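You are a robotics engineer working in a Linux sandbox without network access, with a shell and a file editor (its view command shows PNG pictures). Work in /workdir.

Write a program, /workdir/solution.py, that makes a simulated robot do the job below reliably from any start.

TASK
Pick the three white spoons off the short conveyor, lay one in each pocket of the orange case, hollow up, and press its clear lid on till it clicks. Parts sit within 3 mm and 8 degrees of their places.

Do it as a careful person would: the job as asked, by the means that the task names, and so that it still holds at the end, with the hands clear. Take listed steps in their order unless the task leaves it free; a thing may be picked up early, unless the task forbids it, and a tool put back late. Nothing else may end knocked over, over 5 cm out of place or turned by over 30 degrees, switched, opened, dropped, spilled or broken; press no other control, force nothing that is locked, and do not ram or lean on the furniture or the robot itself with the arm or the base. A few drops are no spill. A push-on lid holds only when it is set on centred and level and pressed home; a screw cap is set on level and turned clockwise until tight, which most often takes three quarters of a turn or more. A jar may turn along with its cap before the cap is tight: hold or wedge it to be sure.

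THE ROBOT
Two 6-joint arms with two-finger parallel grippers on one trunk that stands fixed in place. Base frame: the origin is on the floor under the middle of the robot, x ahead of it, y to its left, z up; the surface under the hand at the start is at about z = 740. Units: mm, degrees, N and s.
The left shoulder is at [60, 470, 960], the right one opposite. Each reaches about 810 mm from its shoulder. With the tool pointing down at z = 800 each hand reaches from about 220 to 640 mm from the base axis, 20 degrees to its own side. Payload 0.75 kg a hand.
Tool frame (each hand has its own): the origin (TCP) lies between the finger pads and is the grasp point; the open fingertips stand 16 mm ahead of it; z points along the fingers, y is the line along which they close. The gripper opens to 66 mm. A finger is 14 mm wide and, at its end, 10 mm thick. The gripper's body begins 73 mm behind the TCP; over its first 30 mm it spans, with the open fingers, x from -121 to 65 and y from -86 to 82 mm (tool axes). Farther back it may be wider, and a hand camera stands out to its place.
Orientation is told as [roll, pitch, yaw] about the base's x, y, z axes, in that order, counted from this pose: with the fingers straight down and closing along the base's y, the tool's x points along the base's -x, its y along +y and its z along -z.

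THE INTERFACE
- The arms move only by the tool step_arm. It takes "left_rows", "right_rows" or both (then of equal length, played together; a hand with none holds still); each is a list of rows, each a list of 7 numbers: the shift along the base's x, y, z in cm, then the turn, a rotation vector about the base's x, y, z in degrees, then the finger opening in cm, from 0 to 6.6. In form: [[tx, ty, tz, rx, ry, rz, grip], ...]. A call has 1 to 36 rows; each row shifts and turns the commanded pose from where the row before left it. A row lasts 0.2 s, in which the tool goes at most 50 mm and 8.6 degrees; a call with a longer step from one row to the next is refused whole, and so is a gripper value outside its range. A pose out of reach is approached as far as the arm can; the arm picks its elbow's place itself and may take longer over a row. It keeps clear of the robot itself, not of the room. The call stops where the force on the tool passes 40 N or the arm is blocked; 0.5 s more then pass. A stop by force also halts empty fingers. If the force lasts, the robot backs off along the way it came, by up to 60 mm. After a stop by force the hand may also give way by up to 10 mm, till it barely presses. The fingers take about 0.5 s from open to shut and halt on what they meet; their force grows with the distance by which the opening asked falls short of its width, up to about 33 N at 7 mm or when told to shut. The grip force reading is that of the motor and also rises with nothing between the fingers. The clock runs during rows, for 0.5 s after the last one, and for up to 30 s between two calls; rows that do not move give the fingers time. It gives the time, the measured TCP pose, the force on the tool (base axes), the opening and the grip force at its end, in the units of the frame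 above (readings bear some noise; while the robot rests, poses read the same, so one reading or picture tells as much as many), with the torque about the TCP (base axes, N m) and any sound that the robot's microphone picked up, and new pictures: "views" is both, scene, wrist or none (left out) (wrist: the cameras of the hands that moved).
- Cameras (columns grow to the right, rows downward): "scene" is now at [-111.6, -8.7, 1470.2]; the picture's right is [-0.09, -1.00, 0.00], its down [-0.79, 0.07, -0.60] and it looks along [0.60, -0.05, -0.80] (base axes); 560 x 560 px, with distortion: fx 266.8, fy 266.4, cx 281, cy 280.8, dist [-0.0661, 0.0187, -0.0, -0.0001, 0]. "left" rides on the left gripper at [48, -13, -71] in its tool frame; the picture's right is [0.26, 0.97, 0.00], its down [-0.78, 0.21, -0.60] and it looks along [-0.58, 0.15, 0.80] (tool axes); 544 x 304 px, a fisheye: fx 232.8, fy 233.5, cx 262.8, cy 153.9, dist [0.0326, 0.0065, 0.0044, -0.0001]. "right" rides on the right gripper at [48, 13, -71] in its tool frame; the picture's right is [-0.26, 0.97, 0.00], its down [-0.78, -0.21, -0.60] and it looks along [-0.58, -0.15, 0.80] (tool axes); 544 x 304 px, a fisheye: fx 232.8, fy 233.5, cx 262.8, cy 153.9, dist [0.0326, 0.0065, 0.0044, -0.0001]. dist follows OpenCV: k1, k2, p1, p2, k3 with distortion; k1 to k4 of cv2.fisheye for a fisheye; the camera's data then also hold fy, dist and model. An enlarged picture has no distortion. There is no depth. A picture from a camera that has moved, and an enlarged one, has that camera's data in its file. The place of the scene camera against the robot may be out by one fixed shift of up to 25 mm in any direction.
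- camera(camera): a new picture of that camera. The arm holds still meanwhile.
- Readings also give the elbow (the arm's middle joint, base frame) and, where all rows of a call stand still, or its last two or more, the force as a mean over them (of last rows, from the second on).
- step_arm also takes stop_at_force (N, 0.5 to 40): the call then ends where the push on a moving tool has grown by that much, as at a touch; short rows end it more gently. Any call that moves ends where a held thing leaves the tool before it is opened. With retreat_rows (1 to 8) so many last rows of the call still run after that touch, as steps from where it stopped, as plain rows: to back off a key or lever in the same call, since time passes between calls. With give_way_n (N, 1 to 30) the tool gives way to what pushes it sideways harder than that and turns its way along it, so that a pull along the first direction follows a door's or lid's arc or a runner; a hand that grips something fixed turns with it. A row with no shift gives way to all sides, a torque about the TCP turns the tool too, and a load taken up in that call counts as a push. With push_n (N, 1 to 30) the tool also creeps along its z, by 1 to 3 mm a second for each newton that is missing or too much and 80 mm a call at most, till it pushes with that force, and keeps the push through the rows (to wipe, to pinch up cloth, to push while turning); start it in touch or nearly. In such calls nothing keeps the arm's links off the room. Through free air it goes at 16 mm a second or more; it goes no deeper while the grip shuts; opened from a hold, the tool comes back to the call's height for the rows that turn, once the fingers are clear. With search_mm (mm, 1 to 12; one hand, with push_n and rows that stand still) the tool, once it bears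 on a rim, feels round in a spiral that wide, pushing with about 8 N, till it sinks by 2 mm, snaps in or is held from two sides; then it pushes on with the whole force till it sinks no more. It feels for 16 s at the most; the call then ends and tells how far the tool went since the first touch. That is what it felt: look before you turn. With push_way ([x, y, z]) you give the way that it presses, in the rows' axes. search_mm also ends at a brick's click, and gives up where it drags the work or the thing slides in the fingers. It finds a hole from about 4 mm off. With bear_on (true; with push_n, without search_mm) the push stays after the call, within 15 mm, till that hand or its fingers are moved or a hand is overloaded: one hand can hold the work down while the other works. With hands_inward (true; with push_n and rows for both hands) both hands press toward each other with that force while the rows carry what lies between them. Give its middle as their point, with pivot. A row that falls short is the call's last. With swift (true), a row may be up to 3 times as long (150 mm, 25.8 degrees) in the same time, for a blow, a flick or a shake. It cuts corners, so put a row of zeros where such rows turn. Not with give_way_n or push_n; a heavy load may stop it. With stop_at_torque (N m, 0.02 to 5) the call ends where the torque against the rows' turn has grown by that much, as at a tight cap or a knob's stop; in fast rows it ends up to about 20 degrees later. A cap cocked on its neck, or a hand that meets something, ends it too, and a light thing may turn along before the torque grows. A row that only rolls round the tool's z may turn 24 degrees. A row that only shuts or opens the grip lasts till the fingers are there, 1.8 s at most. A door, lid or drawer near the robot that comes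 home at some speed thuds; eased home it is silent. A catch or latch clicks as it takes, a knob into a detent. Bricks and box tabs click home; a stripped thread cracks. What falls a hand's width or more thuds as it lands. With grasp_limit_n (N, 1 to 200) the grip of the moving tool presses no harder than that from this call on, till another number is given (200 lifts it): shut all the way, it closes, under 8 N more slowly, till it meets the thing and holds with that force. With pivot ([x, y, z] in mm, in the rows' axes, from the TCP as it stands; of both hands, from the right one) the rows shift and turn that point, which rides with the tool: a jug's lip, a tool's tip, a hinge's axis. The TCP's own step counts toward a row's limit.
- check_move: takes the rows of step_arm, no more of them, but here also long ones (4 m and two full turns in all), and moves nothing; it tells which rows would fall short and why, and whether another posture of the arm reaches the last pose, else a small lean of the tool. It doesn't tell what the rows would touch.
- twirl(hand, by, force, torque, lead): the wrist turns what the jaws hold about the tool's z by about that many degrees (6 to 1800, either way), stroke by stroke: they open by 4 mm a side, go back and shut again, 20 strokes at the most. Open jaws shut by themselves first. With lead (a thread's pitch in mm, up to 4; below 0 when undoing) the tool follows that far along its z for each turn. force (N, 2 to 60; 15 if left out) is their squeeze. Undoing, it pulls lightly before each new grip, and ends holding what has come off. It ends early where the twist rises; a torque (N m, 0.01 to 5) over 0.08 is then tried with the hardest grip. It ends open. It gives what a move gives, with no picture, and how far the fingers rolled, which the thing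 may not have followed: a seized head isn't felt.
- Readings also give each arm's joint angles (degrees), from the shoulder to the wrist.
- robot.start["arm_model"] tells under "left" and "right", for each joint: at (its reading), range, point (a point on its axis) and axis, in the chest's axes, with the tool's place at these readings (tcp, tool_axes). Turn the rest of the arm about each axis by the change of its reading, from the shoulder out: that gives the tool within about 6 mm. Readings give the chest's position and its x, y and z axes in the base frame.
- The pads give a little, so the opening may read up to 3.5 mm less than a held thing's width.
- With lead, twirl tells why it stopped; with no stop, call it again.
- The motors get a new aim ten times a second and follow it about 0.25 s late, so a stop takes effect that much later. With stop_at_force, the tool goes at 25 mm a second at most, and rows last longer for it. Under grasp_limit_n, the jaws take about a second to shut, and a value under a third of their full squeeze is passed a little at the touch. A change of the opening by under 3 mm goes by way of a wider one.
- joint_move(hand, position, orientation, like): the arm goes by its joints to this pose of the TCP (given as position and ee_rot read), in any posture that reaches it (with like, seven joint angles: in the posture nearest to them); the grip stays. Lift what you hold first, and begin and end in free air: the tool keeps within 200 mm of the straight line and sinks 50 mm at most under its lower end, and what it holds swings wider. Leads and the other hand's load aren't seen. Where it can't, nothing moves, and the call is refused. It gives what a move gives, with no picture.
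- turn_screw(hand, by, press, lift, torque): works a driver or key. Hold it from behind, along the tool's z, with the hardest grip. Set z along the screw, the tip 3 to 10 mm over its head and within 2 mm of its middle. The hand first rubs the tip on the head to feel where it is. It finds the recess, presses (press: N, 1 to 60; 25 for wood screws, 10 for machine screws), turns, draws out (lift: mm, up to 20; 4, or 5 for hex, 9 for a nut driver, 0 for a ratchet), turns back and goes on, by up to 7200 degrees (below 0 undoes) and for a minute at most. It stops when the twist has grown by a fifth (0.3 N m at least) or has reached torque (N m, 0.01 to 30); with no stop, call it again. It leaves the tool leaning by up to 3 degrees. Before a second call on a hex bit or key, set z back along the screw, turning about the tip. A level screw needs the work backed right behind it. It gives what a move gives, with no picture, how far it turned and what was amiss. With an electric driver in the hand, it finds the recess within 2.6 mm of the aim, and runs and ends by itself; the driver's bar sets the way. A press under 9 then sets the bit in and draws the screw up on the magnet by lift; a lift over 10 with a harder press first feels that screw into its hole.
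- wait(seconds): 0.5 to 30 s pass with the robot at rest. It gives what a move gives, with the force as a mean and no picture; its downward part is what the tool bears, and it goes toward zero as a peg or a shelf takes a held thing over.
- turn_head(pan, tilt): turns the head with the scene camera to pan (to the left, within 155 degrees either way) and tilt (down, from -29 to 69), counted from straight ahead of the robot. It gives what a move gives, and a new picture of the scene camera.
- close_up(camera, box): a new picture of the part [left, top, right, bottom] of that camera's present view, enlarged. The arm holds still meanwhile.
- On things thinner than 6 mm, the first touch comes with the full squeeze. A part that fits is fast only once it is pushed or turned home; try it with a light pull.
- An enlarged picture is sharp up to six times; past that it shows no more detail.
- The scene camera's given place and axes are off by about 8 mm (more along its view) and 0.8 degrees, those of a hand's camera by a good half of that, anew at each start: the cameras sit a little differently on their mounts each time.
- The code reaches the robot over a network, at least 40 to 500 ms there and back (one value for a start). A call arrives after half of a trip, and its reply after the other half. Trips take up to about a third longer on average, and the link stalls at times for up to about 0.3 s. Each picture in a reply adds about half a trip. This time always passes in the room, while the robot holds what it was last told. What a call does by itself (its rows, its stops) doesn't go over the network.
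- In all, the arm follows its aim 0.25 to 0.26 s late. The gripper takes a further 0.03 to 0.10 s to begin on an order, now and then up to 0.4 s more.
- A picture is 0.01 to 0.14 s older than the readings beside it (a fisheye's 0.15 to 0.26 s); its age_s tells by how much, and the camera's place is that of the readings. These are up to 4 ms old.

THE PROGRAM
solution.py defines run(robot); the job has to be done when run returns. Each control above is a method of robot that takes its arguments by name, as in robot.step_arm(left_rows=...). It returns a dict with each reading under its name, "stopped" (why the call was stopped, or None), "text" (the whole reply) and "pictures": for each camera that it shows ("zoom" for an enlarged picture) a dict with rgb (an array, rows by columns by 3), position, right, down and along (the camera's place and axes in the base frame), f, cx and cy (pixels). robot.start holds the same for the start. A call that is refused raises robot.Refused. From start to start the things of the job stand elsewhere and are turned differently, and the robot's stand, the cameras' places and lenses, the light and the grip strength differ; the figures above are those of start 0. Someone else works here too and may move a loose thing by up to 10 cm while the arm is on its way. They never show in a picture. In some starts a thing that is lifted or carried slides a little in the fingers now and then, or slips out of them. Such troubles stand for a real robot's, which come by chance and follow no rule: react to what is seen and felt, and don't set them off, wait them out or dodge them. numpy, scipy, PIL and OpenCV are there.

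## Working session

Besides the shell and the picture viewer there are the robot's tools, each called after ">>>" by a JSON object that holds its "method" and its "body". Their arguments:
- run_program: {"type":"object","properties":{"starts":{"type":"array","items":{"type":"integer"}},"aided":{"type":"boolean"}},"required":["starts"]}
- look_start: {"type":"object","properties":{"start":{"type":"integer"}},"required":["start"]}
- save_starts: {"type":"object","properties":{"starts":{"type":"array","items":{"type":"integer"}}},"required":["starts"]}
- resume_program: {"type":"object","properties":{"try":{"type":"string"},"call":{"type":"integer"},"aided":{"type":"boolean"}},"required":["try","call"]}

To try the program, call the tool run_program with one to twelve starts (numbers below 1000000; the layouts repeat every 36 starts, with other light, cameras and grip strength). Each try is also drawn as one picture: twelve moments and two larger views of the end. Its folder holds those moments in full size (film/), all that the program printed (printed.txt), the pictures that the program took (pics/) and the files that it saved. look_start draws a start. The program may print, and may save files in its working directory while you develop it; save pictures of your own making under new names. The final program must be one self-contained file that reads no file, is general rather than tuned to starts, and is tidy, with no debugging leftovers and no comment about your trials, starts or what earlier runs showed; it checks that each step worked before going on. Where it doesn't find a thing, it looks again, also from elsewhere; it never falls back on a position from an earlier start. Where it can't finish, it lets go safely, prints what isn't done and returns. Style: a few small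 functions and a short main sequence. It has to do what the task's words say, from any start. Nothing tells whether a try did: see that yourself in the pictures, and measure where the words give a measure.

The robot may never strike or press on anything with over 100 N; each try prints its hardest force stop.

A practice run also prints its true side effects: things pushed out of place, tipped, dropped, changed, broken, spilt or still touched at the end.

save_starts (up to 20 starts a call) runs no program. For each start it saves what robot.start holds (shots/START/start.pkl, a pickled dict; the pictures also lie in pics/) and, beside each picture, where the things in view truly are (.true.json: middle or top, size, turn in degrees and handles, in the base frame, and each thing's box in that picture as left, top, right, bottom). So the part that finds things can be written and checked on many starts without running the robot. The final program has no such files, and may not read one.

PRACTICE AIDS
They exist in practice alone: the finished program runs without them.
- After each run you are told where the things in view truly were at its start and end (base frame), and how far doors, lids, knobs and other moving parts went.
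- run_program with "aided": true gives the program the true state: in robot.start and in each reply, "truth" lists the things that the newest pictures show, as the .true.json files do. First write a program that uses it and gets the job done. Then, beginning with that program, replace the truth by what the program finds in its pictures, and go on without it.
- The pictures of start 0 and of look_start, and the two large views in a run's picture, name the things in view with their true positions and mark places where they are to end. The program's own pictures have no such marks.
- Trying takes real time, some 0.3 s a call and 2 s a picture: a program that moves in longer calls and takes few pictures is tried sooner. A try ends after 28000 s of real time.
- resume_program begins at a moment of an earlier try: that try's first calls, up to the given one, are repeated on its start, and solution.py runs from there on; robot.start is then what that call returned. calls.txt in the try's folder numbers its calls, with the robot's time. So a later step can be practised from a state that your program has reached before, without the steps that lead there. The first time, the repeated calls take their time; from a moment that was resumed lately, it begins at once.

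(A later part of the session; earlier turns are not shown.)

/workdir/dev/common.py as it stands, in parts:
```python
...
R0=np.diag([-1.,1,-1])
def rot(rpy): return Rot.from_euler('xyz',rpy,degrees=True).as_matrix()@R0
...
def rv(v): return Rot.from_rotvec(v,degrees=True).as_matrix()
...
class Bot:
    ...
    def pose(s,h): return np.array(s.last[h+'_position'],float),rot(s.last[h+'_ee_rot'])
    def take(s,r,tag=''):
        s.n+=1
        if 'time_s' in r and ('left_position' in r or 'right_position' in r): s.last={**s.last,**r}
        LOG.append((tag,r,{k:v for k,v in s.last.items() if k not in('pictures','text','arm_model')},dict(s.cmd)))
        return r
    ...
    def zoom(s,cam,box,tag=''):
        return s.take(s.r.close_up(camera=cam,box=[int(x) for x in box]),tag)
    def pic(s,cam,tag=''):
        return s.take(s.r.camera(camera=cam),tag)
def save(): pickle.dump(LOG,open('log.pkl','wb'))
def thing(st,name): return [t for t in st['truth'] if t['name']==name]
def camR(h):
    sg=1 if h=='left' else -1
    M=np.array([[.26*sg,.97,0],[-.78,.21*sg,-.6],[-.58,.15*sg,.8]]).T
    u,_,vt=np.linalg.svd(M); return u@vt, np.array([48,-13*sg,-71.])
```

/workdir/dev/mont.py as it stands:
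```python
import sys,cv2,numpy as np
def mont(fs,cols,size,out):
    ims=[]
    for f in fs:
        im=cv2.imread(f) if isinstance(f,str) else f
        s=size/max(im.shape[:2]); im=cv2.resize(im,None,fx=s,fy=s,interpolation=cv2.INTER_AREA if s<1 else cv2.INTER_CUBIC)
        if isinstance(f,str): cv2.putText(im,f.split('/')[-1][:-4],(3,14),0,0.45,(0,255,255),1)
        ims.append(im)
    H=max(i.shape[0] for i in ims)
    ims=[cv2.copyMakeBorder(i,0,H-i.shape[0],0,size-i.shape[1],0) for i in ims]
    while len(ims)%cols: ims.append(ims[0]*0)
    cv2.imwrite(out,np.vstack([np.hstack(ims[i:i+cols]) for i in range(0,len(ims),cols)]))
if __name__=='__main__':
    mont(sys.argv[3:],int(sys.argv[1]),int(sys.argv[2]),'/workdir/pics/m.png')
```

View /workdir/pics/m.png

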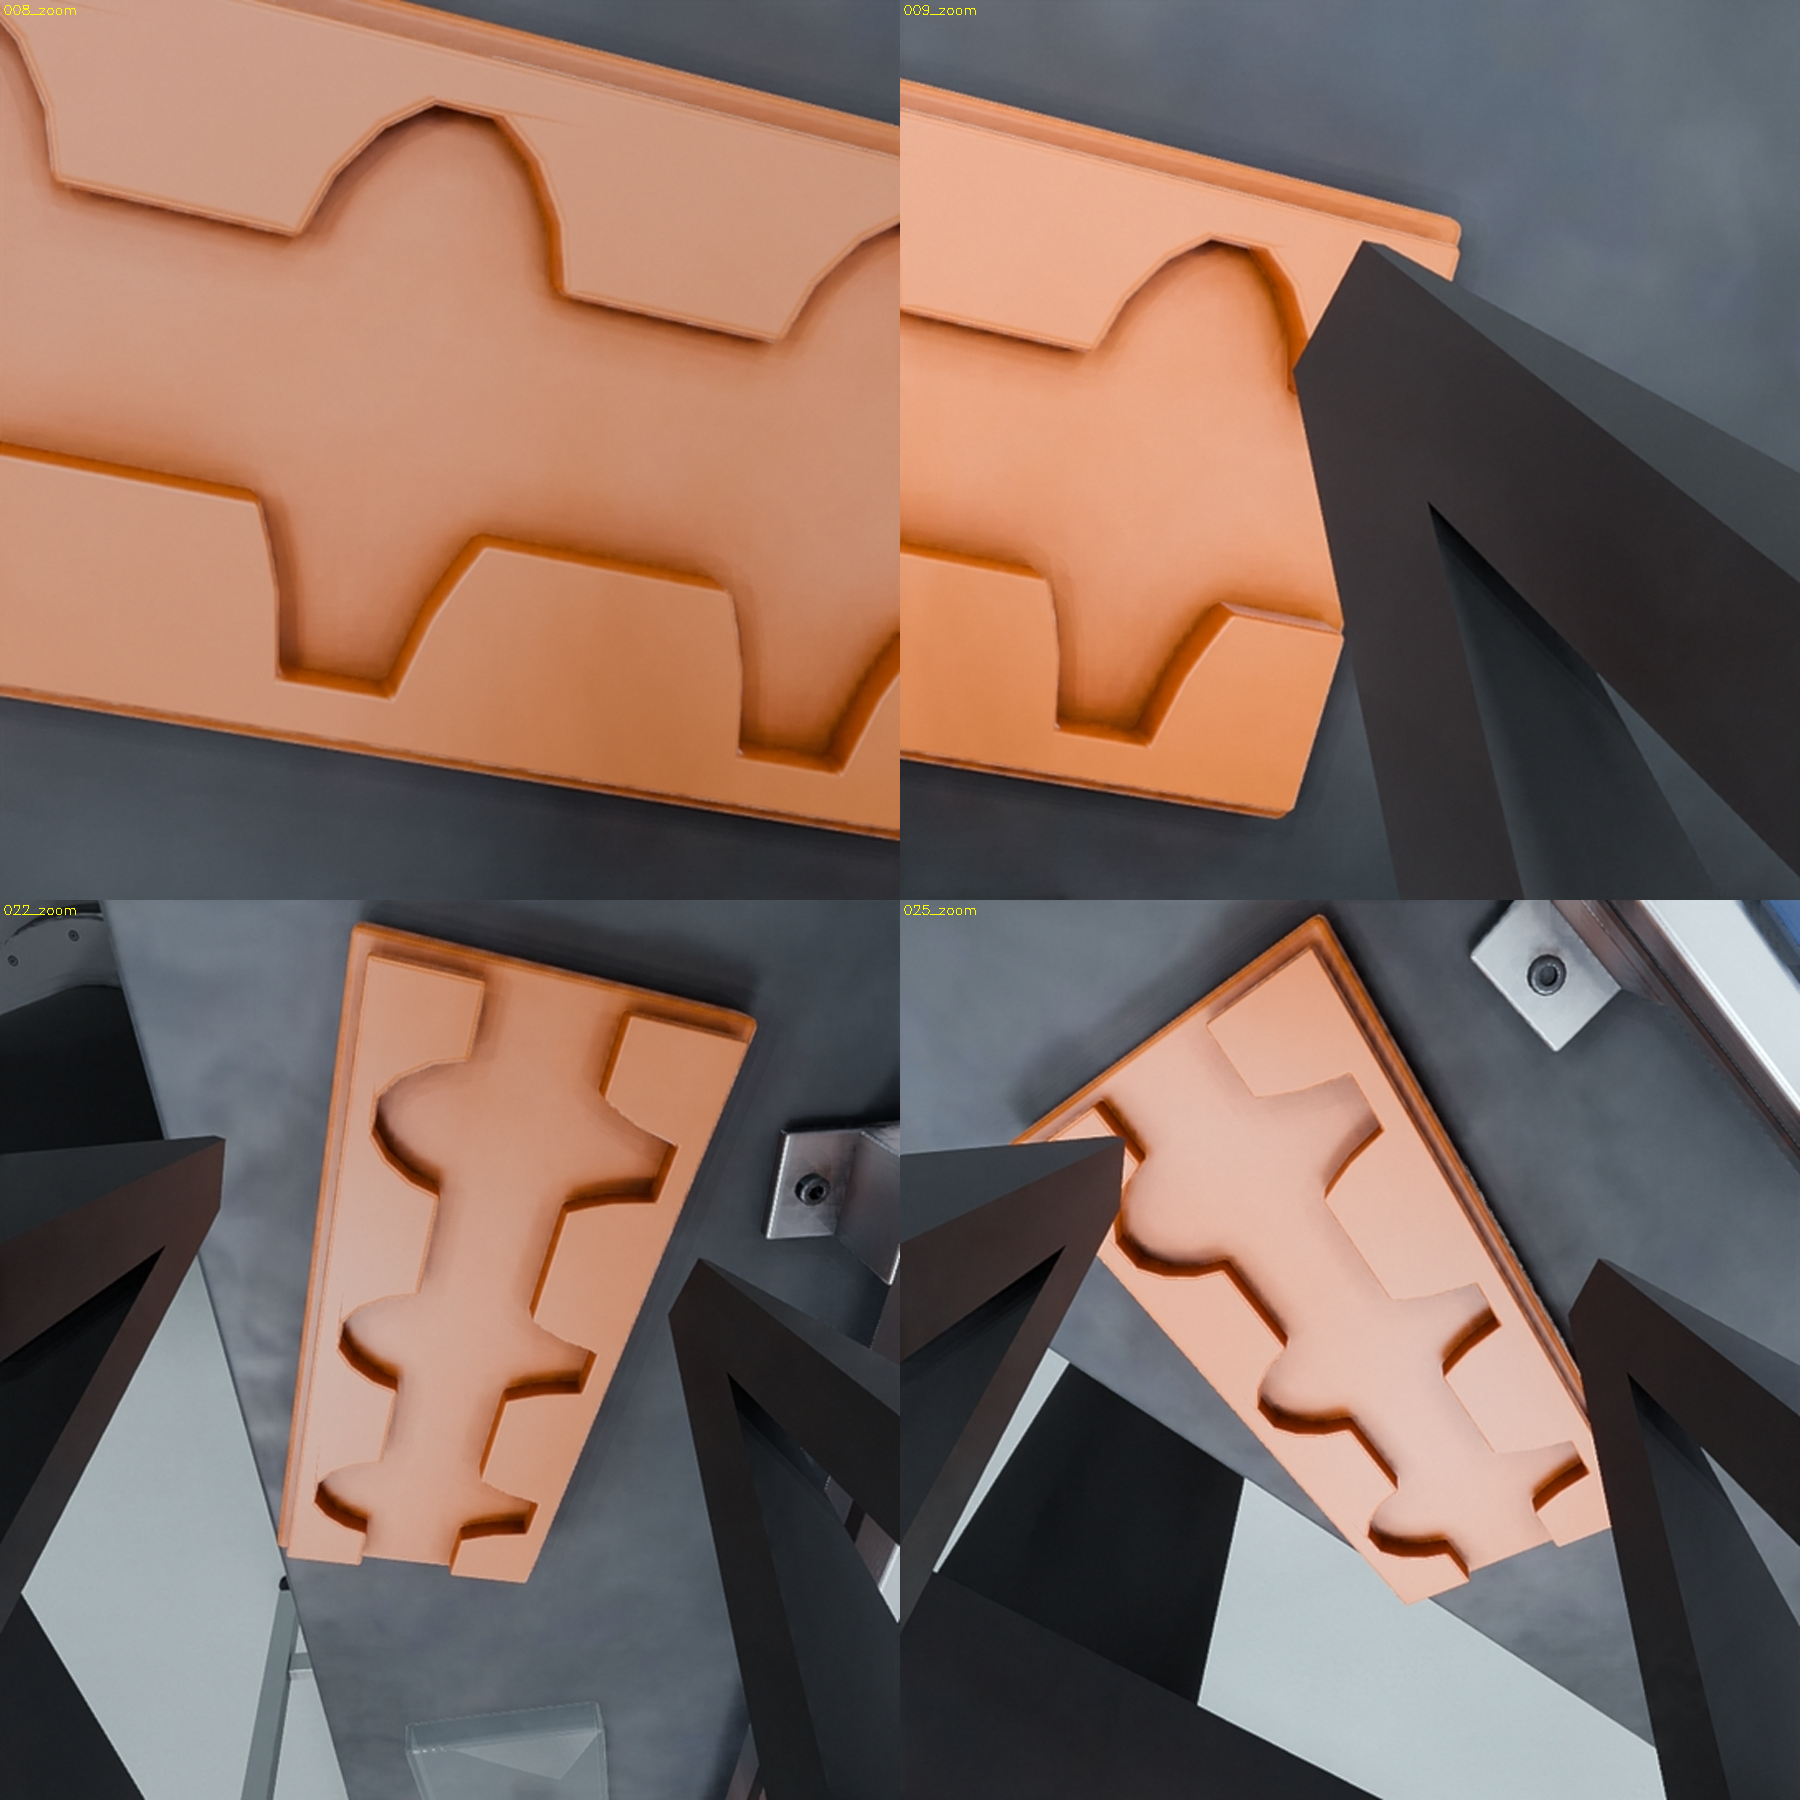

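```bash
cd /workdir; cat > dev/ba1.py <<'EOF'
import json,numpy as np,cv2
from scipy.optimize import least_squares
from scipy.spatial.transform import Rotation as Rot
def cam(f):
    j=json.load(open(f)); j['R']=np.array([j['right'],j['down'],j['along']]).T; j['p']=np.array(j['position']); return j
names=dict(Li=92,Wi=42,yb=14,yh=-14,pitch=58,wb=17,wh=14,we=7,ye=-35,hb=12,yt=35,wt=4)
def P(g):
    d={}
    for s,n in((1,'n'),(-1,'f')):
        d['ib'+n]=(s*g['Li'],g['Wi'],21); d['ih'+n]=(s*g['Li'],-g['Wi'],21)
        d['cb'+n]=(s*g['Li'],g['yb'],21); d['ch'+n]=(s*g['Li'],g['yh'],21)
        d['Bb'+n]=(s*96,46,1); d['Bh'+n]=(s*96,-46,1)
        d['Tb'+n]=(s*96,46,g['hb']); d['Th'+n]=(s*96,-46,g['hb'])
        for k in(1,2,3):
            x=(2-k)*g['pitch']
            d[f'b{k}{n}']=(x+s*g['wb'],g['yb'],21); d[f'h{k}{n}']=(x+s*g['wh'],g['yh'],21); d[f'e{k}{n}']=(x+s*g['we'],g['ye'],21); d[f't{k}{n}']=(x+s*g['wt'],g['yt'],21)
    return d
obs={'022':dict(ibn=(370,55),cbn=(486,83),chn=(629,115),ihn=(747,143),ihf=(525,682),chf=(451,674),cbf=(361,663),ibf=(289,656),b1n=(470,159),b1f=(441,297),h1n=(604,196),h1f=(567,314),e1n=(677,245),e1f=(657,302),b2n=(417,393),b2f=(400,471),h2n=(534,420),h2f=(506,503),e2n=(597,455),e2f=(582,493),b3n=(384,560),b3f=(367,621),h3n=(484,579),h3f=(463,640),e3n=(538,605),e3f=(526,633),Bbn=(355,21),Thn=(757,120),Tbf=(278,646)),
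'025':dict(ihn=(412,48),chn=(307,125),h1n=(355,197),e1n=(452,173),e1f=(483,231),h1f=(425,298),h2n=(495,399),e2n=(578,383),e2f=(600,424),h2f=(546,477),h3n=(597,552),e3n=(673,541),e3f=(688,572),h3f=(635,613),chf=(660,647),cbn=(196,207),b1n=(239,265),b1f=(325,373),b2n=(384,446),b2f=(450,532),b3n=(494,588),b3f=(548,654),cbf=(569,681),ibf=(506,704),Bhn=(419,12)),
'008':dict(b3n=(57,180),b2f=(297,235),b2n=(563,291),b1f=(778,342),h3n=None,h2f=(255,500),h2n=(483,546),h1f=(729,591),e2f=(277,678),e2n=(392,697),e1f=(738,754),e1n=(843,772),t2f=(436,103),t2n=(498,117))}
cams={k:cam(f'runs/005_start1/pics/{k}_zoom.json') for k in obs}
Rc=Rot.from_euler('z',75,degrees=True).as_matrix(); pc=np.array([325,54,740.])
def res(x):
    g=dict(zip(names,x)); d=P(g); out=[]
    for i,k in enumerate(obs):
        c=cams[k]; e=x[len(names)+6*i:][:6]
        R=Rot.from_rotvec(e[:3],degrees=True).as_matrix()@c['R']; p=c['p']+e[3:]
        for n,uv in obs[k].items():
            if uv is None: continue
            q=(Rc@np.array(d[n])+pc-p)@R
            out+=[c['f']*q[0]/q[2]+c['cx']-((uv[0]+.5)*544/900-.5),c['f']*q[1]/q[2]+c['cy']-((uv[1]+.5)*544/900-.5)]
    return np.array(out)
s=least_squares(res,np.r_[list(names.values()),np.zeros(18)],loss='soft_l1')
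print(dict(zip(names,s.x.round(2)))); print(s.x[len(names):].reshape(-1,6).round(1)); print(np.abs(s.fun).round(1))
EOF
python3 dev/ba1.py
python3 - <<'EOF'
import pickle,numpy as np,sys
sys.path.insert(0,'/workdir/dev')
from common import *
L=pickle.load(open('/workdir/runs/005_start1/log.pkl','rb'))
def fk(q,h):
    sg=1 if h=='left' else -1
    q=np.array(q); 
    R=rv([0,0,-sg*q[0]]); p=np.array([60,470.*sg,960])
    R=R@rv([0,q[1],0]); p=p+R@[60,0,300]
    R=R@rv([0,q[3]-90,0]); p=p+R@[300,0,0]
    R=R@rv([-sg*q[4],0,0])@rv([0,q[5],0])@rv([-sg*q[6],0,0])
    return p+R@[200,0,0],R@np.array([[0,0,1],[0,1,0],[-1,0,0]])@np.diag([-1,1,1])*np.array([-1,1,1])
for tag,r,last,cmd in L:
    if 'left_position' in r:
        p,R=fk(r['left_joint angles'],'left'); Rm=rot(r['left_ee_rot'])
        print(tag,(Rm.T@(p-r['left_position'])).round(1),(p-r['left_position']).round(1),Rot.from_matrix(R@Rm.T).as_rotvec(degrees=True).round(2), np.linalg.det(R).round())
r=L[0][1]
p,R=fk(r['right_joint angles'],'right'); print(p-r['right_position'],Rot.from_matrix(R@rot(r['right_ee_rot']).T).as_rotvec(degrees=True))
EOF
```

```text
{'Li': np.float64(91.81), 'Wi': np.float64(41.69), 'yb': np.float64(17.01), 'yh': np.float64(-14.97), 'pitch': np.float64(60.09), 'wb': np.float64(16.27), 'wh': np.float64(14.22), 'we': np.float64(7.17), 'ye': np.float64(-35.65), 'hb': np.float64(13.49), 'yt': np.float64(35.14), 'wt': np.float64(3.73)}
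[[ 2.2 -3.7 -3.  -2.3 -6.5  6. ]
 [ 2.1 -4.5 -2.4 -4.5 -6.4  6.6]
 [ 1.9 -4.3 -0.9 -6.3 -6.6 -5. ]]
[ 1.   0.2  0.1  0.2  0.8  0.7  1.2  0.1  0.3  0.3  0.5  0.   0.1  0.3
  0.4  0.5  0.4  0.   0.7  0.4  0.2  1.1  0.3  0.9  0.3  0.3  0.7  0.3
  1.2  0.2  1.2 11.7  0.4  0.3  0.7  1.2  0.2  1.6  0.1  0.3  0.7  0.4
  0.2  7.1  1.1  0.1  0.2  0.1  0.6  1.1  0.8  0.1  1.5  0.3  0.8  0.5
  0.1  0.8  0.4  0.3  0.2  0.1  0.2  0.   0.7  0.4  0.9  0.8  0.2  1.6
  1.7  0.5  1.   0.   0.7  0.3  0.9  0.1  1.   0.4  1.5  0.5  0.9  0.
  0.5  0.3  0.8  0.5  0.9  0.3  0.5  0.7  0.4  1.5  1.4  1.7  0.2  1.4
  2.5  1.2  0.1  0.4  0.6  0.1  0.1  1.   2.2  0.1  0.4  0.3  0.5  1.
  0.4  0.8  0.2  1.5  0.4  1.3  1.6  0.2  0.7  0.3  0.1  0.8  0.   0.5
  0.5  0.6  0.7  0.4  0.1  0.2  0.   0.2]
zero [-0.1 -0.5  0.7] [ 0.1 -0.5 -0.7] [-0.02  0.13 -0.01] 1.0
zero [-0.1 -0.5  0.7] [ 0.1 -0.5 -0.7] [-0.02  0.13 -0.01] 1.0
top [-0.1 -0.7  0.1] [-0.1 -0.7 -0.1] [-0.07  0.04 -0.06] 1.0
zero [-0.7 -0.1  0.3] [ 0.4 -0.2 -0.6] [-0.03  0.09  0.03] 1.0
zero [-0.6  0.   0.4] [ 0.3 -0.1 -0.6] [-0.03  0.09  0.03] 1.0
v0 [-0.2 -0.2  0.6] [ 0.1 -0.3 -0.6] [ 0.09  0.04 -0.02] 1.0
v1 [-0.6  0.4 -0.4] [ 0.7 -0.4  0.4] [-0.12 -0.03  0.04] 1.0
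v2 [0.3 0.4 0.8] [ 0.5  0.2 -0.8] [0.12 0.05 0.  ] 1.0
v3 [-0.1  0.5  0.4] [ 0.1 -0.5 -0.4] [-0.04 -0.01 -0.14] 1.0
v4 [ 0.2 -0.1  0.6] [ 0.2  0.1 -0.6] [-0.01  0.01 -0.03] 1.0
v2 [-0.5  0.1  0.5] [ 0.  -0.5 -0.5] [-0.01 -0.01 -0.1 ] 1.0
v0 [ 0.2 -0.1  0.5] [-0.2 -0.1 -0.5] [ 0.02  0.06 -0.06] 1.0
v5 [ 0.4 -0.6  0.6] [ 0.1 -0.7 -0.6] [-0.13 -0.02 -0.08] 1.0
[0.50927775 0.39540122 0.20263585] [ 0.04468799  0.03262379 -0.00686206]
```

```bash
cd /workdir; cat >> dev/common.py <<'EOF'
T7=np.array([[0,0,1],[0,1,0],[-1,0,0.]])
LO=np.array([-175,-104,2,-175,-105,-175.]); HI=np.array([175,70,178,175,126,175.])
def fk(q,h):
    sg=1 if h=='left' else -1
    R=rv([0,0,-sg*q[0]])@rv([0,q[1],0]); p=np.array([60,470.*sg,960])+R@[60,0,300]
    R=R@rv([0,q[2]-90,0]); p=p+R@[300,0,0]
    R=R@rv([-sg*q[3],0,0])@rv([0,q[4],0])@rv([-sg*q[5],0,0])
    return p+R@[199.5,0,0],R@T7
def ik(p,R,h):
    sg=1 if h=='left' else -1
    w=p-R[:,2]*199.5-[60,470.*sg,960]; r=np.hypot(w[0],w[1]); d=np.linalg.norm(w); a=np.hypot(60,300)
    if d>=a+300: return None
    q0=-sg*np.degrees(np.arctan2(w[1],w[0]))
    al=np.degrees(np.arccos((a*a+d*d-300**2)/(2*a*d))); bend=180-np.degrees(np.arccos((a*a+300**2-d*d)/(600*a)))
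    off=np.degrees(np.arctan2(60,300))
    q1=90-np.degrees(np.arctan2(w[2],r))-al-off; q2=bend+off
    M=(rv([0,0,-sg*q0])@rv([0,q1+q2-90,0])).T@R@T7.T
    e=Rot.from_matrix(M).as_euler('XYX',degrees=True)
    return np.array([q0,q1,q2,-sg*e[0],e[1],-sg*e[2]])
def joints(r,h): return np.delete(r[h+'_joint angles'],2)
EOF
cat > dev/reach.py <<'EOF'
import json,sys
from common import *
q=np.array([53.3,49.3,49,19.1,105,40]); print(ik(*fk(q,'left'),'left'),ik(*fk(q,'right'),'right'))
def tool(yaw,lean,flip):
    # lean>0: fingers point toward the object's +x
    return rv([0,0,yaw])@rv([0,-lean,0])@rv([0,0,180*flip])@R0
def ok(p,R,h,m=585):
    sg=1 if h=='left' else -1
    if np.linalg.norm(p-R[:,2]*199.5-[60,470.*sg,960])>m: return False
    q=ik(p,R,h)
    return (q>LO+4).all() and (q<HI-2).all()
def u(a): return np.array([np.cos(np.radians(a)),np.sin(np.radians(a)),0])
for s in range(36):
    t=json.load(open(f'/workdir/shots/{s}/pics/000_scene.true.json'))['things']
    c=[x for x in t if x['name']=='spoon case'][0]
    out=[]
    for sp in [x for x in t if x['name']=='long spoon']:
        best={}
        for h in('left','right'):
            for lean in sorted(range(-50,51,5),key=abs):
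                for fl in(0,1):
                    R=tool(sp['yaw'],lean,fl); p=np.array([*sp['centre'][:2],815])+4*u(sp['yaw'])-R[:,2]*11
                    if not ok(p,R,h): continue
                    best.setdefault('pick'+h[0],lean)
                    for k in(-1,0,1):
                        R2=tool(c['yaw']+90,lean,fl); p2=np.array([*c['centre'][:2],759])+4*u(c['yaw']+90)+k*60*u(c['yaw'])*np.sign(c['yaw'])-R2[:,2]*11
                        if ok(p2,R2,h): best.setdefault(h[0]+str(k),lean)
        out.append(' '.join(f'{k}:{v}' for k,v in best.items()) if 'l1' not in best or best['l1'] or best.get('l-1')!=0 else 'easyL')
    l=[x for x in t if x['name']=='case lid'][0]
    best={}
    for h in('left','right'):
        for lean in sorted(range(-50,51,5),key=abs):
            for fl in(0,1):
                R=tool(l['yaw']%180,lean,fl); R2=tool(c['yaw']%180,lean,fl)
                if ok(np.array([*l['centre'][:2],762])-R[:,2]*8,R,h) and ok(np.array([*c['centre'][:2],776])-R2[:,2]*8,R2,h): best.setdefault(h[0],lean)
    print(s,' | '.join(out),'|| lid',best)
EOF
cd dev; python3 reach.py
```

```text
[ 53.3  49.3  49.   19.1 105.   40. ] [ 53.3  49.3  49.   19.1 105.   40. ]
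0 easyL | pickl:-35 l-1:-35 l0:-35 l1:-35 | pickr:-15 r-1:-15 r0:-25 r1:-40 || lid {}
1 easyL | pickl:-45 l-1:-45 l0:-45 l1:-45 pickr:0 r-1:0 r0:-5 | pickr:0 r-1:0 r0:-5 || lid {'r': 5}
2 easyL | pickl:35 l-1:35 l0:35 l1:35 |  || lid {'l': -35, 'r': 50}
3 easyL | pickl:15 l-1:15 l0:15 l1:15 | pickl:-25 l-1:-25 l0:-25 l1:-25 || lid {'l': -35, 'r': 50}
4 easyL | pickl:-25 l-1:-25 l0:-25 l1:-25 pickr:0 r-1:0 r0:15 | pickr:0 r-1:0 r0:15 || lid {'r': 5}
5 easyL | pickr:-35 r-1:-35 r0:-35 | pickr:-10 r-1:-10 r0:-20 || lid {'r': 20}
6 easyL | pickl:-15 l-1:-15 l0:-15 l1:-15 | pickr:0 || lid {'l': -20}
7 pickl:-5 l1:-5 pickr:-50 r-1:-50 r0:-50 r1:-50 | pickl:45 pickr:0 r-1:0 r0:0 r1:0 | pickr:0 r-1:0 r0:0 r1:0 || lid {'r': 0}
8 easyL | pickl:40 l1:40 pickr:-25 r-1:-25 | pickl:40 l1:40 pickr:-20 r-1:-20 || lid {'l': -25, 'r': 25}
9 easyL | easyL | pickl:-25 l-1:-25 l0:-25 l1:-25 pickr:20 || lid {'l': 0}
10 easyL | pickl:-25 l-1:-25 l0:-25 l1:-25 pickr:-25 r-1:-25 | pickr:0 || lid {'l': -25, 'r': 45}
11 easyL | pickl:-10 l-1:-10 l0:-10 l1:-10 pickr:25 r-1:25 r0:25 | pickr:0 r-1:0 || lid {'r': 15}
12 easyL | pickl:-30 l-1:-30 l0:-30 l1:-30 pickr:-20 r-1:-20 r0:-20 | pickr:0 r-1:0 r0:0 || lid {'r': 0}
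13 pickl:20 l-1:20 l0:20 l1:20 | pickr:25 r-1:25 r0:30 | pickr:0 || lid {'r': 30}
14 easyL | pickr:-25 | pickr:0 || lid {}
15 easyL | pickl:-25 l0:-25 l1:-25 pickr:-25 | pickr:0 r-1:0 r0:15 || lid {'l': -40, 'r': 10}
16 easyL | pickl:35 l-1:35 l0:35 l1:35 | pickr:0 r-1:0 r0:35 || lid {'r': 15}
17 easyL | pickl:-30 l-1:-30 l0:-30 l1:-30 | pickr:15 || lid {'l': -25}
18 pickl:0 l0:0 l1:0 | pickl:45 l-1:45 l0:45 l1:45 | pickr:-15 || lid {'r': 10}
19 easyL | pickl:-15 l-1:-15 l0:-15 l1:-15 | pickl:45 l-1:45 l0:45 l1:45 pickr:0 r-1:0 || lid {'l': -25, 'r': 15}
20 easyL | pickl:-25 l-1:-25 l0:-25 l1:-25 pickr:-45 | pickl:40 l-1:40 l0:40 l1:40 pickr:0 || lid {'r': 45}
21 easyL | pickr:30 r-1:30 | pickr:0 r-1:10 || lid {'l': -45, 'r': 25}
22 easyL | pickl:15 l-1:15 l0:15 l1:15 pickr:20 r-1:20 r0:20 | pickl:35 l-1:35 l0:35 l1:35 pickr:0 r-1:0 r0:15 || lid {'l': -30, 'r': 5}
23 easyL | pickr:50 | pickr:20 || lid {'l': -5}
24 easyL | pickl:-25 l-1:-25 l0:-25 l1:-25 | pickr:15 || lid {'l': -45}
25 easyL | pickr:-10 r-1:-35 | pickr:0 r-1:-35 || lid {'l': -25, 'r': 30}
26 easyL | pickl:-30 l-1:-30 l0:-30 l1:-30 pickr:-25 | pickr:0 || lid {'l': 0}
27 easyL | pickr:-35 | pickl:30 l-1:30 l0:30 l1:30 pickr:-15 || lid {'r': 35}
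28 easyL | pickr:-20 | pickr:0 r-1:10 r0:25 r1:40 || lid {'r': 30}
29 easyL | easyL | pickl:20 l-1:20 l0:20 l1:20 pickr:-10 || lid {'l': 0}
30 pickl:-5 l-1:-5 l0:-5 l1:-5 | pickl:-25 l-1:-25 l0:-25 l1:-25 | pickl:-45 l-1:-45 l0:-45 l1:-45 || lid {'r': 20}
31 easyL | pickr:25 | pickr:0 || lid {'l': -30, 'r': 50}
32 easyL | pickl:-5 l-1:-5 l0:-5 l1:-5 | pickl:25 l-1:25 l0:25 l1:25 pickr:-25 || lid {'l': -35}
33 easyL | pickr:-10 | pickr:0 r-1:25 r0:40 || lid {}
34 easyL | pickl:25 l-1:25 l0:25 l1:25 | pickl:45 l-1:45 l0:45 l1:45 || lid {'l': -20, 'r': 35}
35 pickl:-5 l-1:-5 l0:-5 l1:-5 | pickl:-40 l-1:-40 l0:-40 l1:-40 | pickr:0 || lid {'r': 35}
```

```bash
cd /workdir; cat >> dev/common.py <<'EOF'
def jgo(b,h,p,R,grip=None,tag='',**kw):
    """joint-space path"""
    q0=ik(*b.cmd[h],h); q1=ik(np.array(p,float),R,h)
    if q1 is None or (q1<LO).any() or (q1>HI).any(): print('unreachable',tag,q1); return None
    return qgo(b,h,q1,grip,tag,**kw)
def qgo(b,h,q1,grip=None,tag='',hold=1,quiet=False,**kw):
    q0=ik(*b.cmd[h],h)
    if grip is not None: b.grip[h]=grip
    n=int(max(1,np.ceil(np.abs(q1-q0).dot([2,2,1.5,1,1,1])/8)))
    return qrows(b,h,[q0+(q1-q0)*(i+1)/n for i in range(n)]+[q1]*hold,tag,quiet,**kw)
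def qrows(b,h,qs,tag='',quiet=False,**kw):
    rows=[]; p0,Rp=b.cmd[h]
    for q in qs:
        p,R=fk(q,h); rows.append([float(x) for x in[*((p-p0)/10),*Rot.from_matrix(R@Rp.T).as_rotvec(degrees=True),b.grip[h]/10]]); p0,Rp=p,R
    b.cmd[h]=(p0,Rp)
    for i in range(0,len(rows),36): r=b.take(b.r.step_arm(**{h+'_rows':rows[i:i+36]},**kw),tag)
    pm,Rm=b.pose(h); qm=ik(pm,Rm,h)
    if not quiet: print(b.n,tag,h[0],'t',r['time_s'],'q',qs[-1].round(1),'lag',(qm-qs[-1]).round(2) if qm is not None else None,'err',(pm-p0).round(1),'F',r[h+'_ft_force'],'w',r[h+'_gripper_width'],r['stopped'] or '')
    return r
def campose(b,h):
    p,R=b.pose(h); Rc,pc=camR(h); return p+R@pc,R@Rc
def box_for(b,h,tgt,half):
    p,R=campose(b,h); v=(np.array(tgt)-p)@R
    th=np.arctan2(np.hypot(v[0],v[1]),v[2]); c=np.array([262.8,153.9])+233*th*(1+.0326*th**2)*v[:2]/np.hypot(v[0],v[1])
    half=min(half,150); c=np.clip(c,half,[544-half,304-half])
    return [c[0]-half,c[1]-half,c[0]+half,c[1]+half]
def view(b,h,tgt,dist,yaw,lean,tag,half,grip=None):
    Rc,pc=camR(h); R=rot([0,0,yaw])@rv([0,lean,0]); p=np.array(tgt)-(R@Rc)[:,2]*dist-R@pc
    if jgo(b,h,p,R,grip,tag): b.zoom(h,box_for(b,h,tgt,half),tag)
EOF
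cat > dev/e2.py <<'EOF'
def run(robot):
    b=Bot(robot); st=robot.start
    lid=np.array(thing(st,'case lid')[0]['centre']); sp=thing(st,'long spoon')
    big=[263-120,154-120,263+120,154+120]
    for h,sg in(('left',1),('right',-1)):
        jgo(b,h,[400,150*sg,1050],rot([0,-45,-10*sg]),tag='wall')
        for g in(66,45,25,0):
            qgo(b,h,ik(*b.cmd[h],h),g,'wall',hold=4); b.zoom(h,[263-150,4,263+150,304],'fing%d'%g)
            if g==25: b.zoom(h,[263-60,30,263+60,150],'fing%d'%g); b.pic(h,'fing')
    jgo(b,'right',[330,-250,1000],rot([0,0,90])@rv([0,-50,0]),66,tag='obs')
    for yaw in(0,-45,-90,-135):
        jgo(b,'left',[330,80,1000],rot([0,0,yaw]),35,tag='side')
        b.zoom('right',box_for(b,'right',[330,80,1060],75),'side')
    jgo(b,'left',[330,330,1000],rot([0,0,0]),66,tag='away')
    for yaw,lean in((0,0),(5,30),(95,0),(50,0),(185,0),(185,-25)):
        view(b,'right',lid,220,yaw,lean,'lid',120)
    jgo(b,'right',[330,-330,1000],rot([0,0,0]),66,tag='away')
    s=np.array(sp[0]['centre']); y=sp[0]['yaw']
    for yaw,lean in((y,0),(y,-25),(y+180,0),(y+90,0),(y+90,-25),(y-90,0),(y-90,35),(y-135,35)):
        view(b,'left',s,170,yaw,lean,'spoon',55)
    save()
EOF
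cat dev/common.py dev/e2.py > solution.py
```

```text
(no output)
```

>>> {"method": "run_program", "body": {"starts": [1], "aided": true}}

```text
start 1: the program ran to its end; ended at 172 s after 65 calls; force stops 0; side effects: none; picture: runs/006_start1/film.png
truly, at the start (base frame, mm): spoon case middle [325.0, 54.0, 750.0], turned 75.0 degrees; long spoon middle [504.0, 137.0, 814.0], turned -62.0 degrees; long spoon middle [481.0, -85.0, 814.0], turned 162.0 degrees; long spoon middle [519.0, -179.0, 814.0], turned 132.0 degrees; case lid middle [341.0, -258.0, 757.0], turned 95.0 degrees; long scorched spoon middle [500.0, -300.0, 814.0], turned -160.0 degrees; long scorched spoon middle [505.0, -5.0, 814.0], turned 38.0 degrees
truly, at the end (base frame, mm): spoon case middle [325.0, 54.0, 750.0], turned 75.0 degrees; long spoon middle [504.0, 137.0, 814.0], turned -62.0 degrees; long spoon middle [481.0, -85.0, 814.0], turned 162.0 degrees; long spoon middle [519.0, -179.0, 814.0], turned 132.0 degrees; case lid middle [341.0, -258.0, 757.0], turned 95.0 degrees; long scorched spoon middle [505.0, -5.0, 814.0], turned 38.0 degrees; long scorched spoon middle [500.0, -300.0, 814.0], turned -160.0 degrees
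truly, parts that move: door lever turns from 0 (shut) to 40 (open) degrees: -0 at the start, -0 to -0 on the way, -0 at the end
26  0.77 -1.42  1.32  2.43 -0.16] err [-3.6  0.8  1.2] F [-5.9, 7.7, -3.2] w 34.9 
31 side l t 57.7 q [ 55.3  23.5  68.8   0.   87.8 -79.7] lag [-0.26  0.97 -1.64  0.93  2.94  0.12] err [-2.9  2.3  0.7] F [-5.7, 7.2, -2.4] w 34.9 
34 away l t 67.5 q [ 27.4  -9.1 111.9  -0.   77.2  27.4] lag [-0.22 -0.19 -0.34  0.87  0.67 -0.9 ] err [-1.6 -1.2  2.8] F [5.8, -4.8, 2.4] w 66.0 
36 lid r t 77.3 q [ 49.    3.6 126.6  -0.   49.8  49. ] lag [-0.25 -1.06  0.43 -0.14  0.14  0.04] err [ 0.2 -2.4  3.9] F [1.1, -1.2, 1.6] w 66.1 
38 lid r t 83.7 q [33.5 23.6 96.4 13.8 86.9 24.4] lag [ 0.33 -0.97  1.17  0.07 -0.33  0.32] err [-5.1 -0.7  1.9] F [-6.7, -3.4, -0.7] w 66.1 
40 lid r t 91.5 q [ 26.1   2.1 128.7   0.   49.3 -68.9] lag [-0.3   0.58 -0.85  1.71  1.8  -1.4 ] err [-2.6  2.2  0.4] F [6.4, 3.9, -1.2] w 66.1 
42 lid r t 95.5 q [ 37.5  -2.5 134.4  -0.   48.1 -12.5] lag [-1.22 -0.29 -0.27  1.29  0.8  -2.17] err [ 1.1 -2.1  2.4] F [4.5, 2.1, -1.8] w 66.1 
44 lid r t 103.7 q [  28.8   19.9  102.3    0.    57.8 -156.2] lag [ 0.47  0.57 -0.85 -0.28  2.91  0.59] err [-6.3 -0.6 -0.2] F [-4.8, -1.9, 0.7] w 66.1 
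46 lid r t 109.1 q [  23.4   45.2   70.3    7.7   88.4 -163.4] lag [ 0.82 -0.24 -1.07 -0.46  4.31  2.01] err [-9.   1.2 11.6] F [-17.4, -5.2, 18.3] w 66.1 
49 away r t 121.2 q [ 27.4  -9.1 111.9  -0.   77.2  27.4] lag [-0.51  0.12 -0.26  0.41  0.27 -0.7 ] err [ 0.9 -1.   0.7] F [5.3, 2.1, 1.1] w 66.1 
50 spoon l t 127.8 q [ 35.8  34.5  73.9  -0.   71.6 -26.2] lag [-0.84 -0.3   0.63  1.55  0.97 -0.71] err [-3.7  5.3 -0.4] F [-7.1, 5.7, 1.2] w 66.0 
52 spoon l t 133.6 q [ 29.1  22.7 104.3  24.2  34.  -50.8] lag [-0.47  1.08 -0.73  1.36  2.62 -1.41] err [-4.9  0.8 -6.4] F [8.2, -4.6, -1.6] w 66.0 
unreachable spoon None
55 spoon l t 144.2 q [42.2 44.3 56.  -0.  79.7 70.2] lag [-0.05 -1.29  2.55 -0.32 -1.27  0.01] err [-2.7  4.7 -0.9] F [-8.2, 8.6, -0.1] w 66.0 
57 spoon l t 148.6 q [ 53.4  41.4  70.7 -27.1  66.4  92.1] lag [-0.16  0.48  1.48 -0.49 -0.99  0.07] err [ -1.4   5.5 -11.3] F [6.3, -9.5, -2.9] w 66.0 
60 spoon l t 159.8 q [  31.7   50.    45.4   -0.    84.6 -120.3] lag [ 0.23  1.73 -3.12 -0.03  4.25  0.5 ] err [-5.5  0.8 -0.7] F [-13.0, 7.6, -1.2] w 66.0 
62 spoon l t 166.1 q [ 47.7  36.1  74.9 -37.9  64.8 -89. ] lag [-0.3   2.18 -2.18  1.9   2.9  -2.32] err [ -2.4   3.2 -11.8] F [8.9, -8.8, -1.7] w 66.0 
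64 spoon l t 171.6 q [  40.1   25.7   93.   -25.9   31.1 -138.1] lag [ 0.82  1.57 -1.4  -0.1   3.47  0.25] err [ -5.  -0. -11.] F [3.6, -3.8, -3.4] w 66.0
```

```bash
cd /workdir; ls runs/006_start1/pics/*zoom.png | wc -l; python3 dev/mont.py 5 360 $(ls runs/006_start1/pics/*zoom.png | head -14); grep -n "lid r" runs/006_start1/printed.txt | cut -c1-60 | head -3
```

```text
27
17:36 lid r t 77.3 q [ 49.    3.6 126.6  -0.   49.8  49. ] l
18:38 lid r t 83.7 q [33.5 23.6 96.4 13.8 86.9 24.4] lag [ 0
19:40 lid r t 91.5 q [ 26.1   2.1 128.7   0.   49.3 -68.9] l
```

View /workdir/pics/m.png

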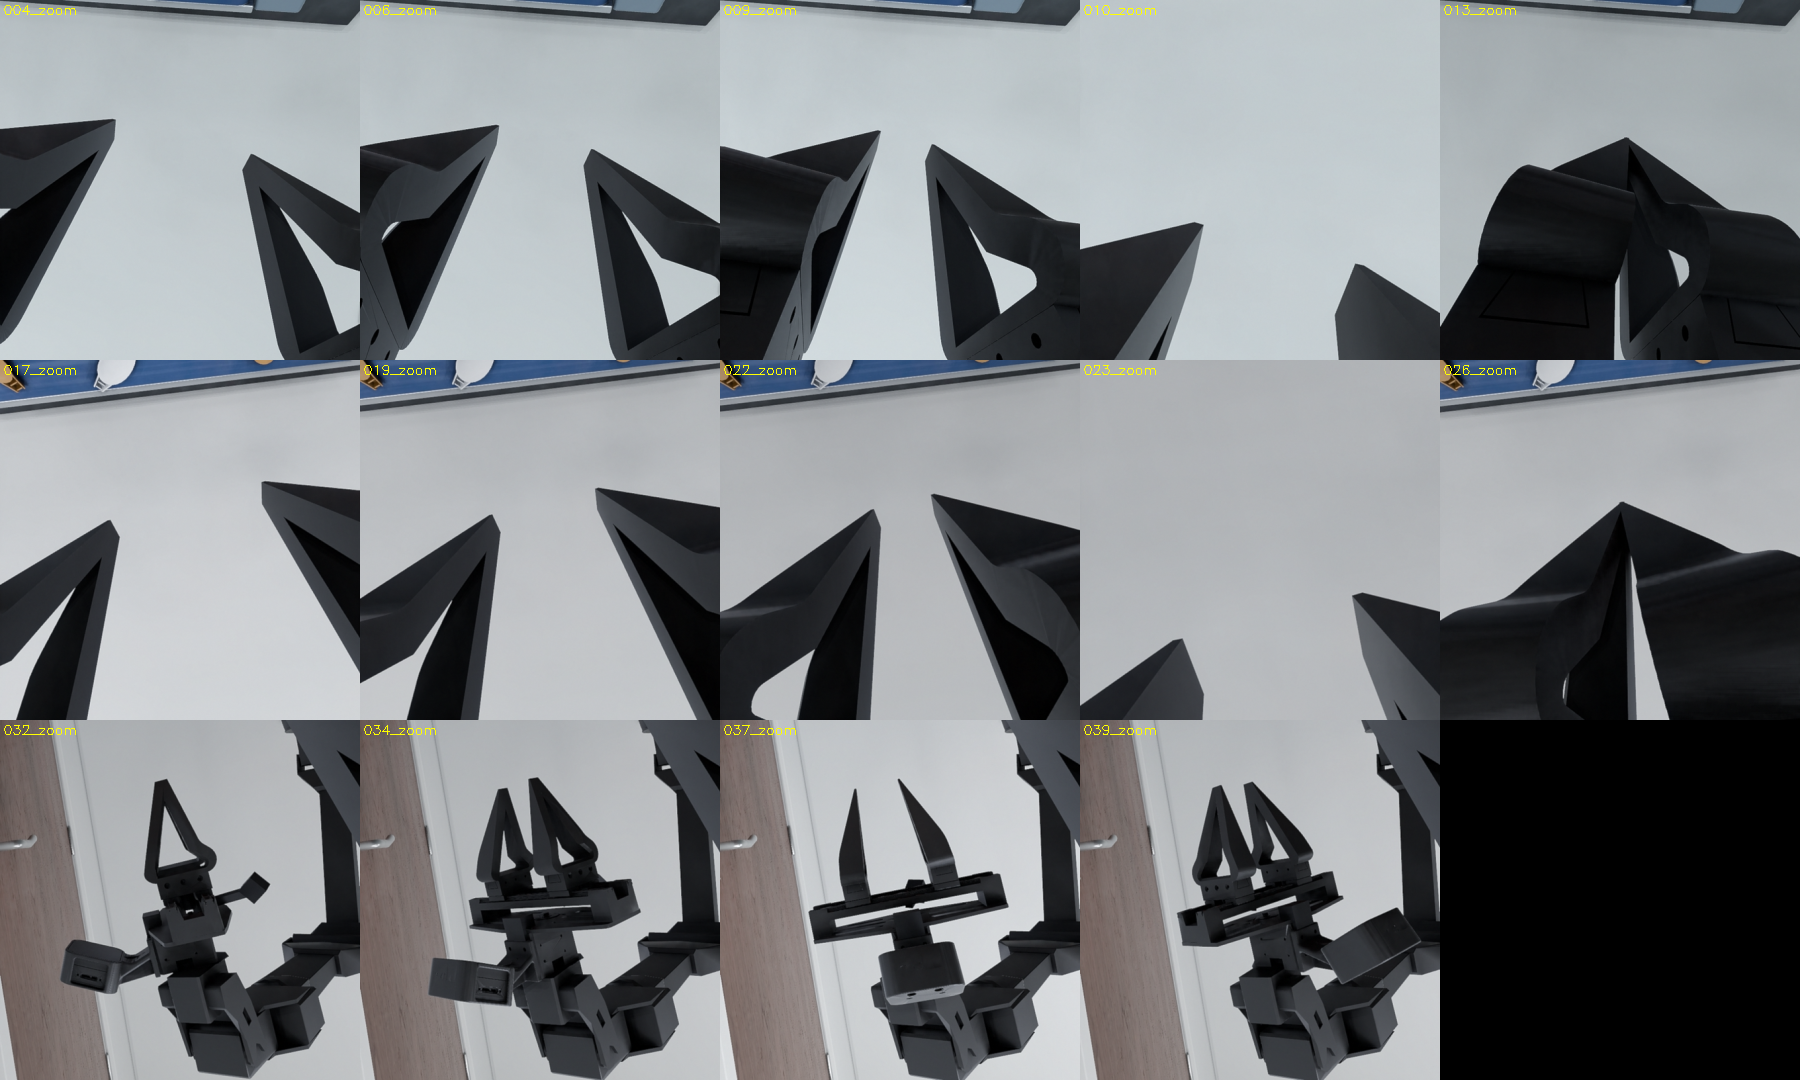

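```bash
cd /workdir; python3 dev/mont.py 3 600 $(ls runs/006_start1/pics/*zoom.png | sed -n 15,20p); cp pics/m.png pics/m1.png;  python3 dev/mont.py 4 450 $(ls runs/006_start1/pics/*zoom.png | sed -n 21,27p)
```

```text
(no output)
```

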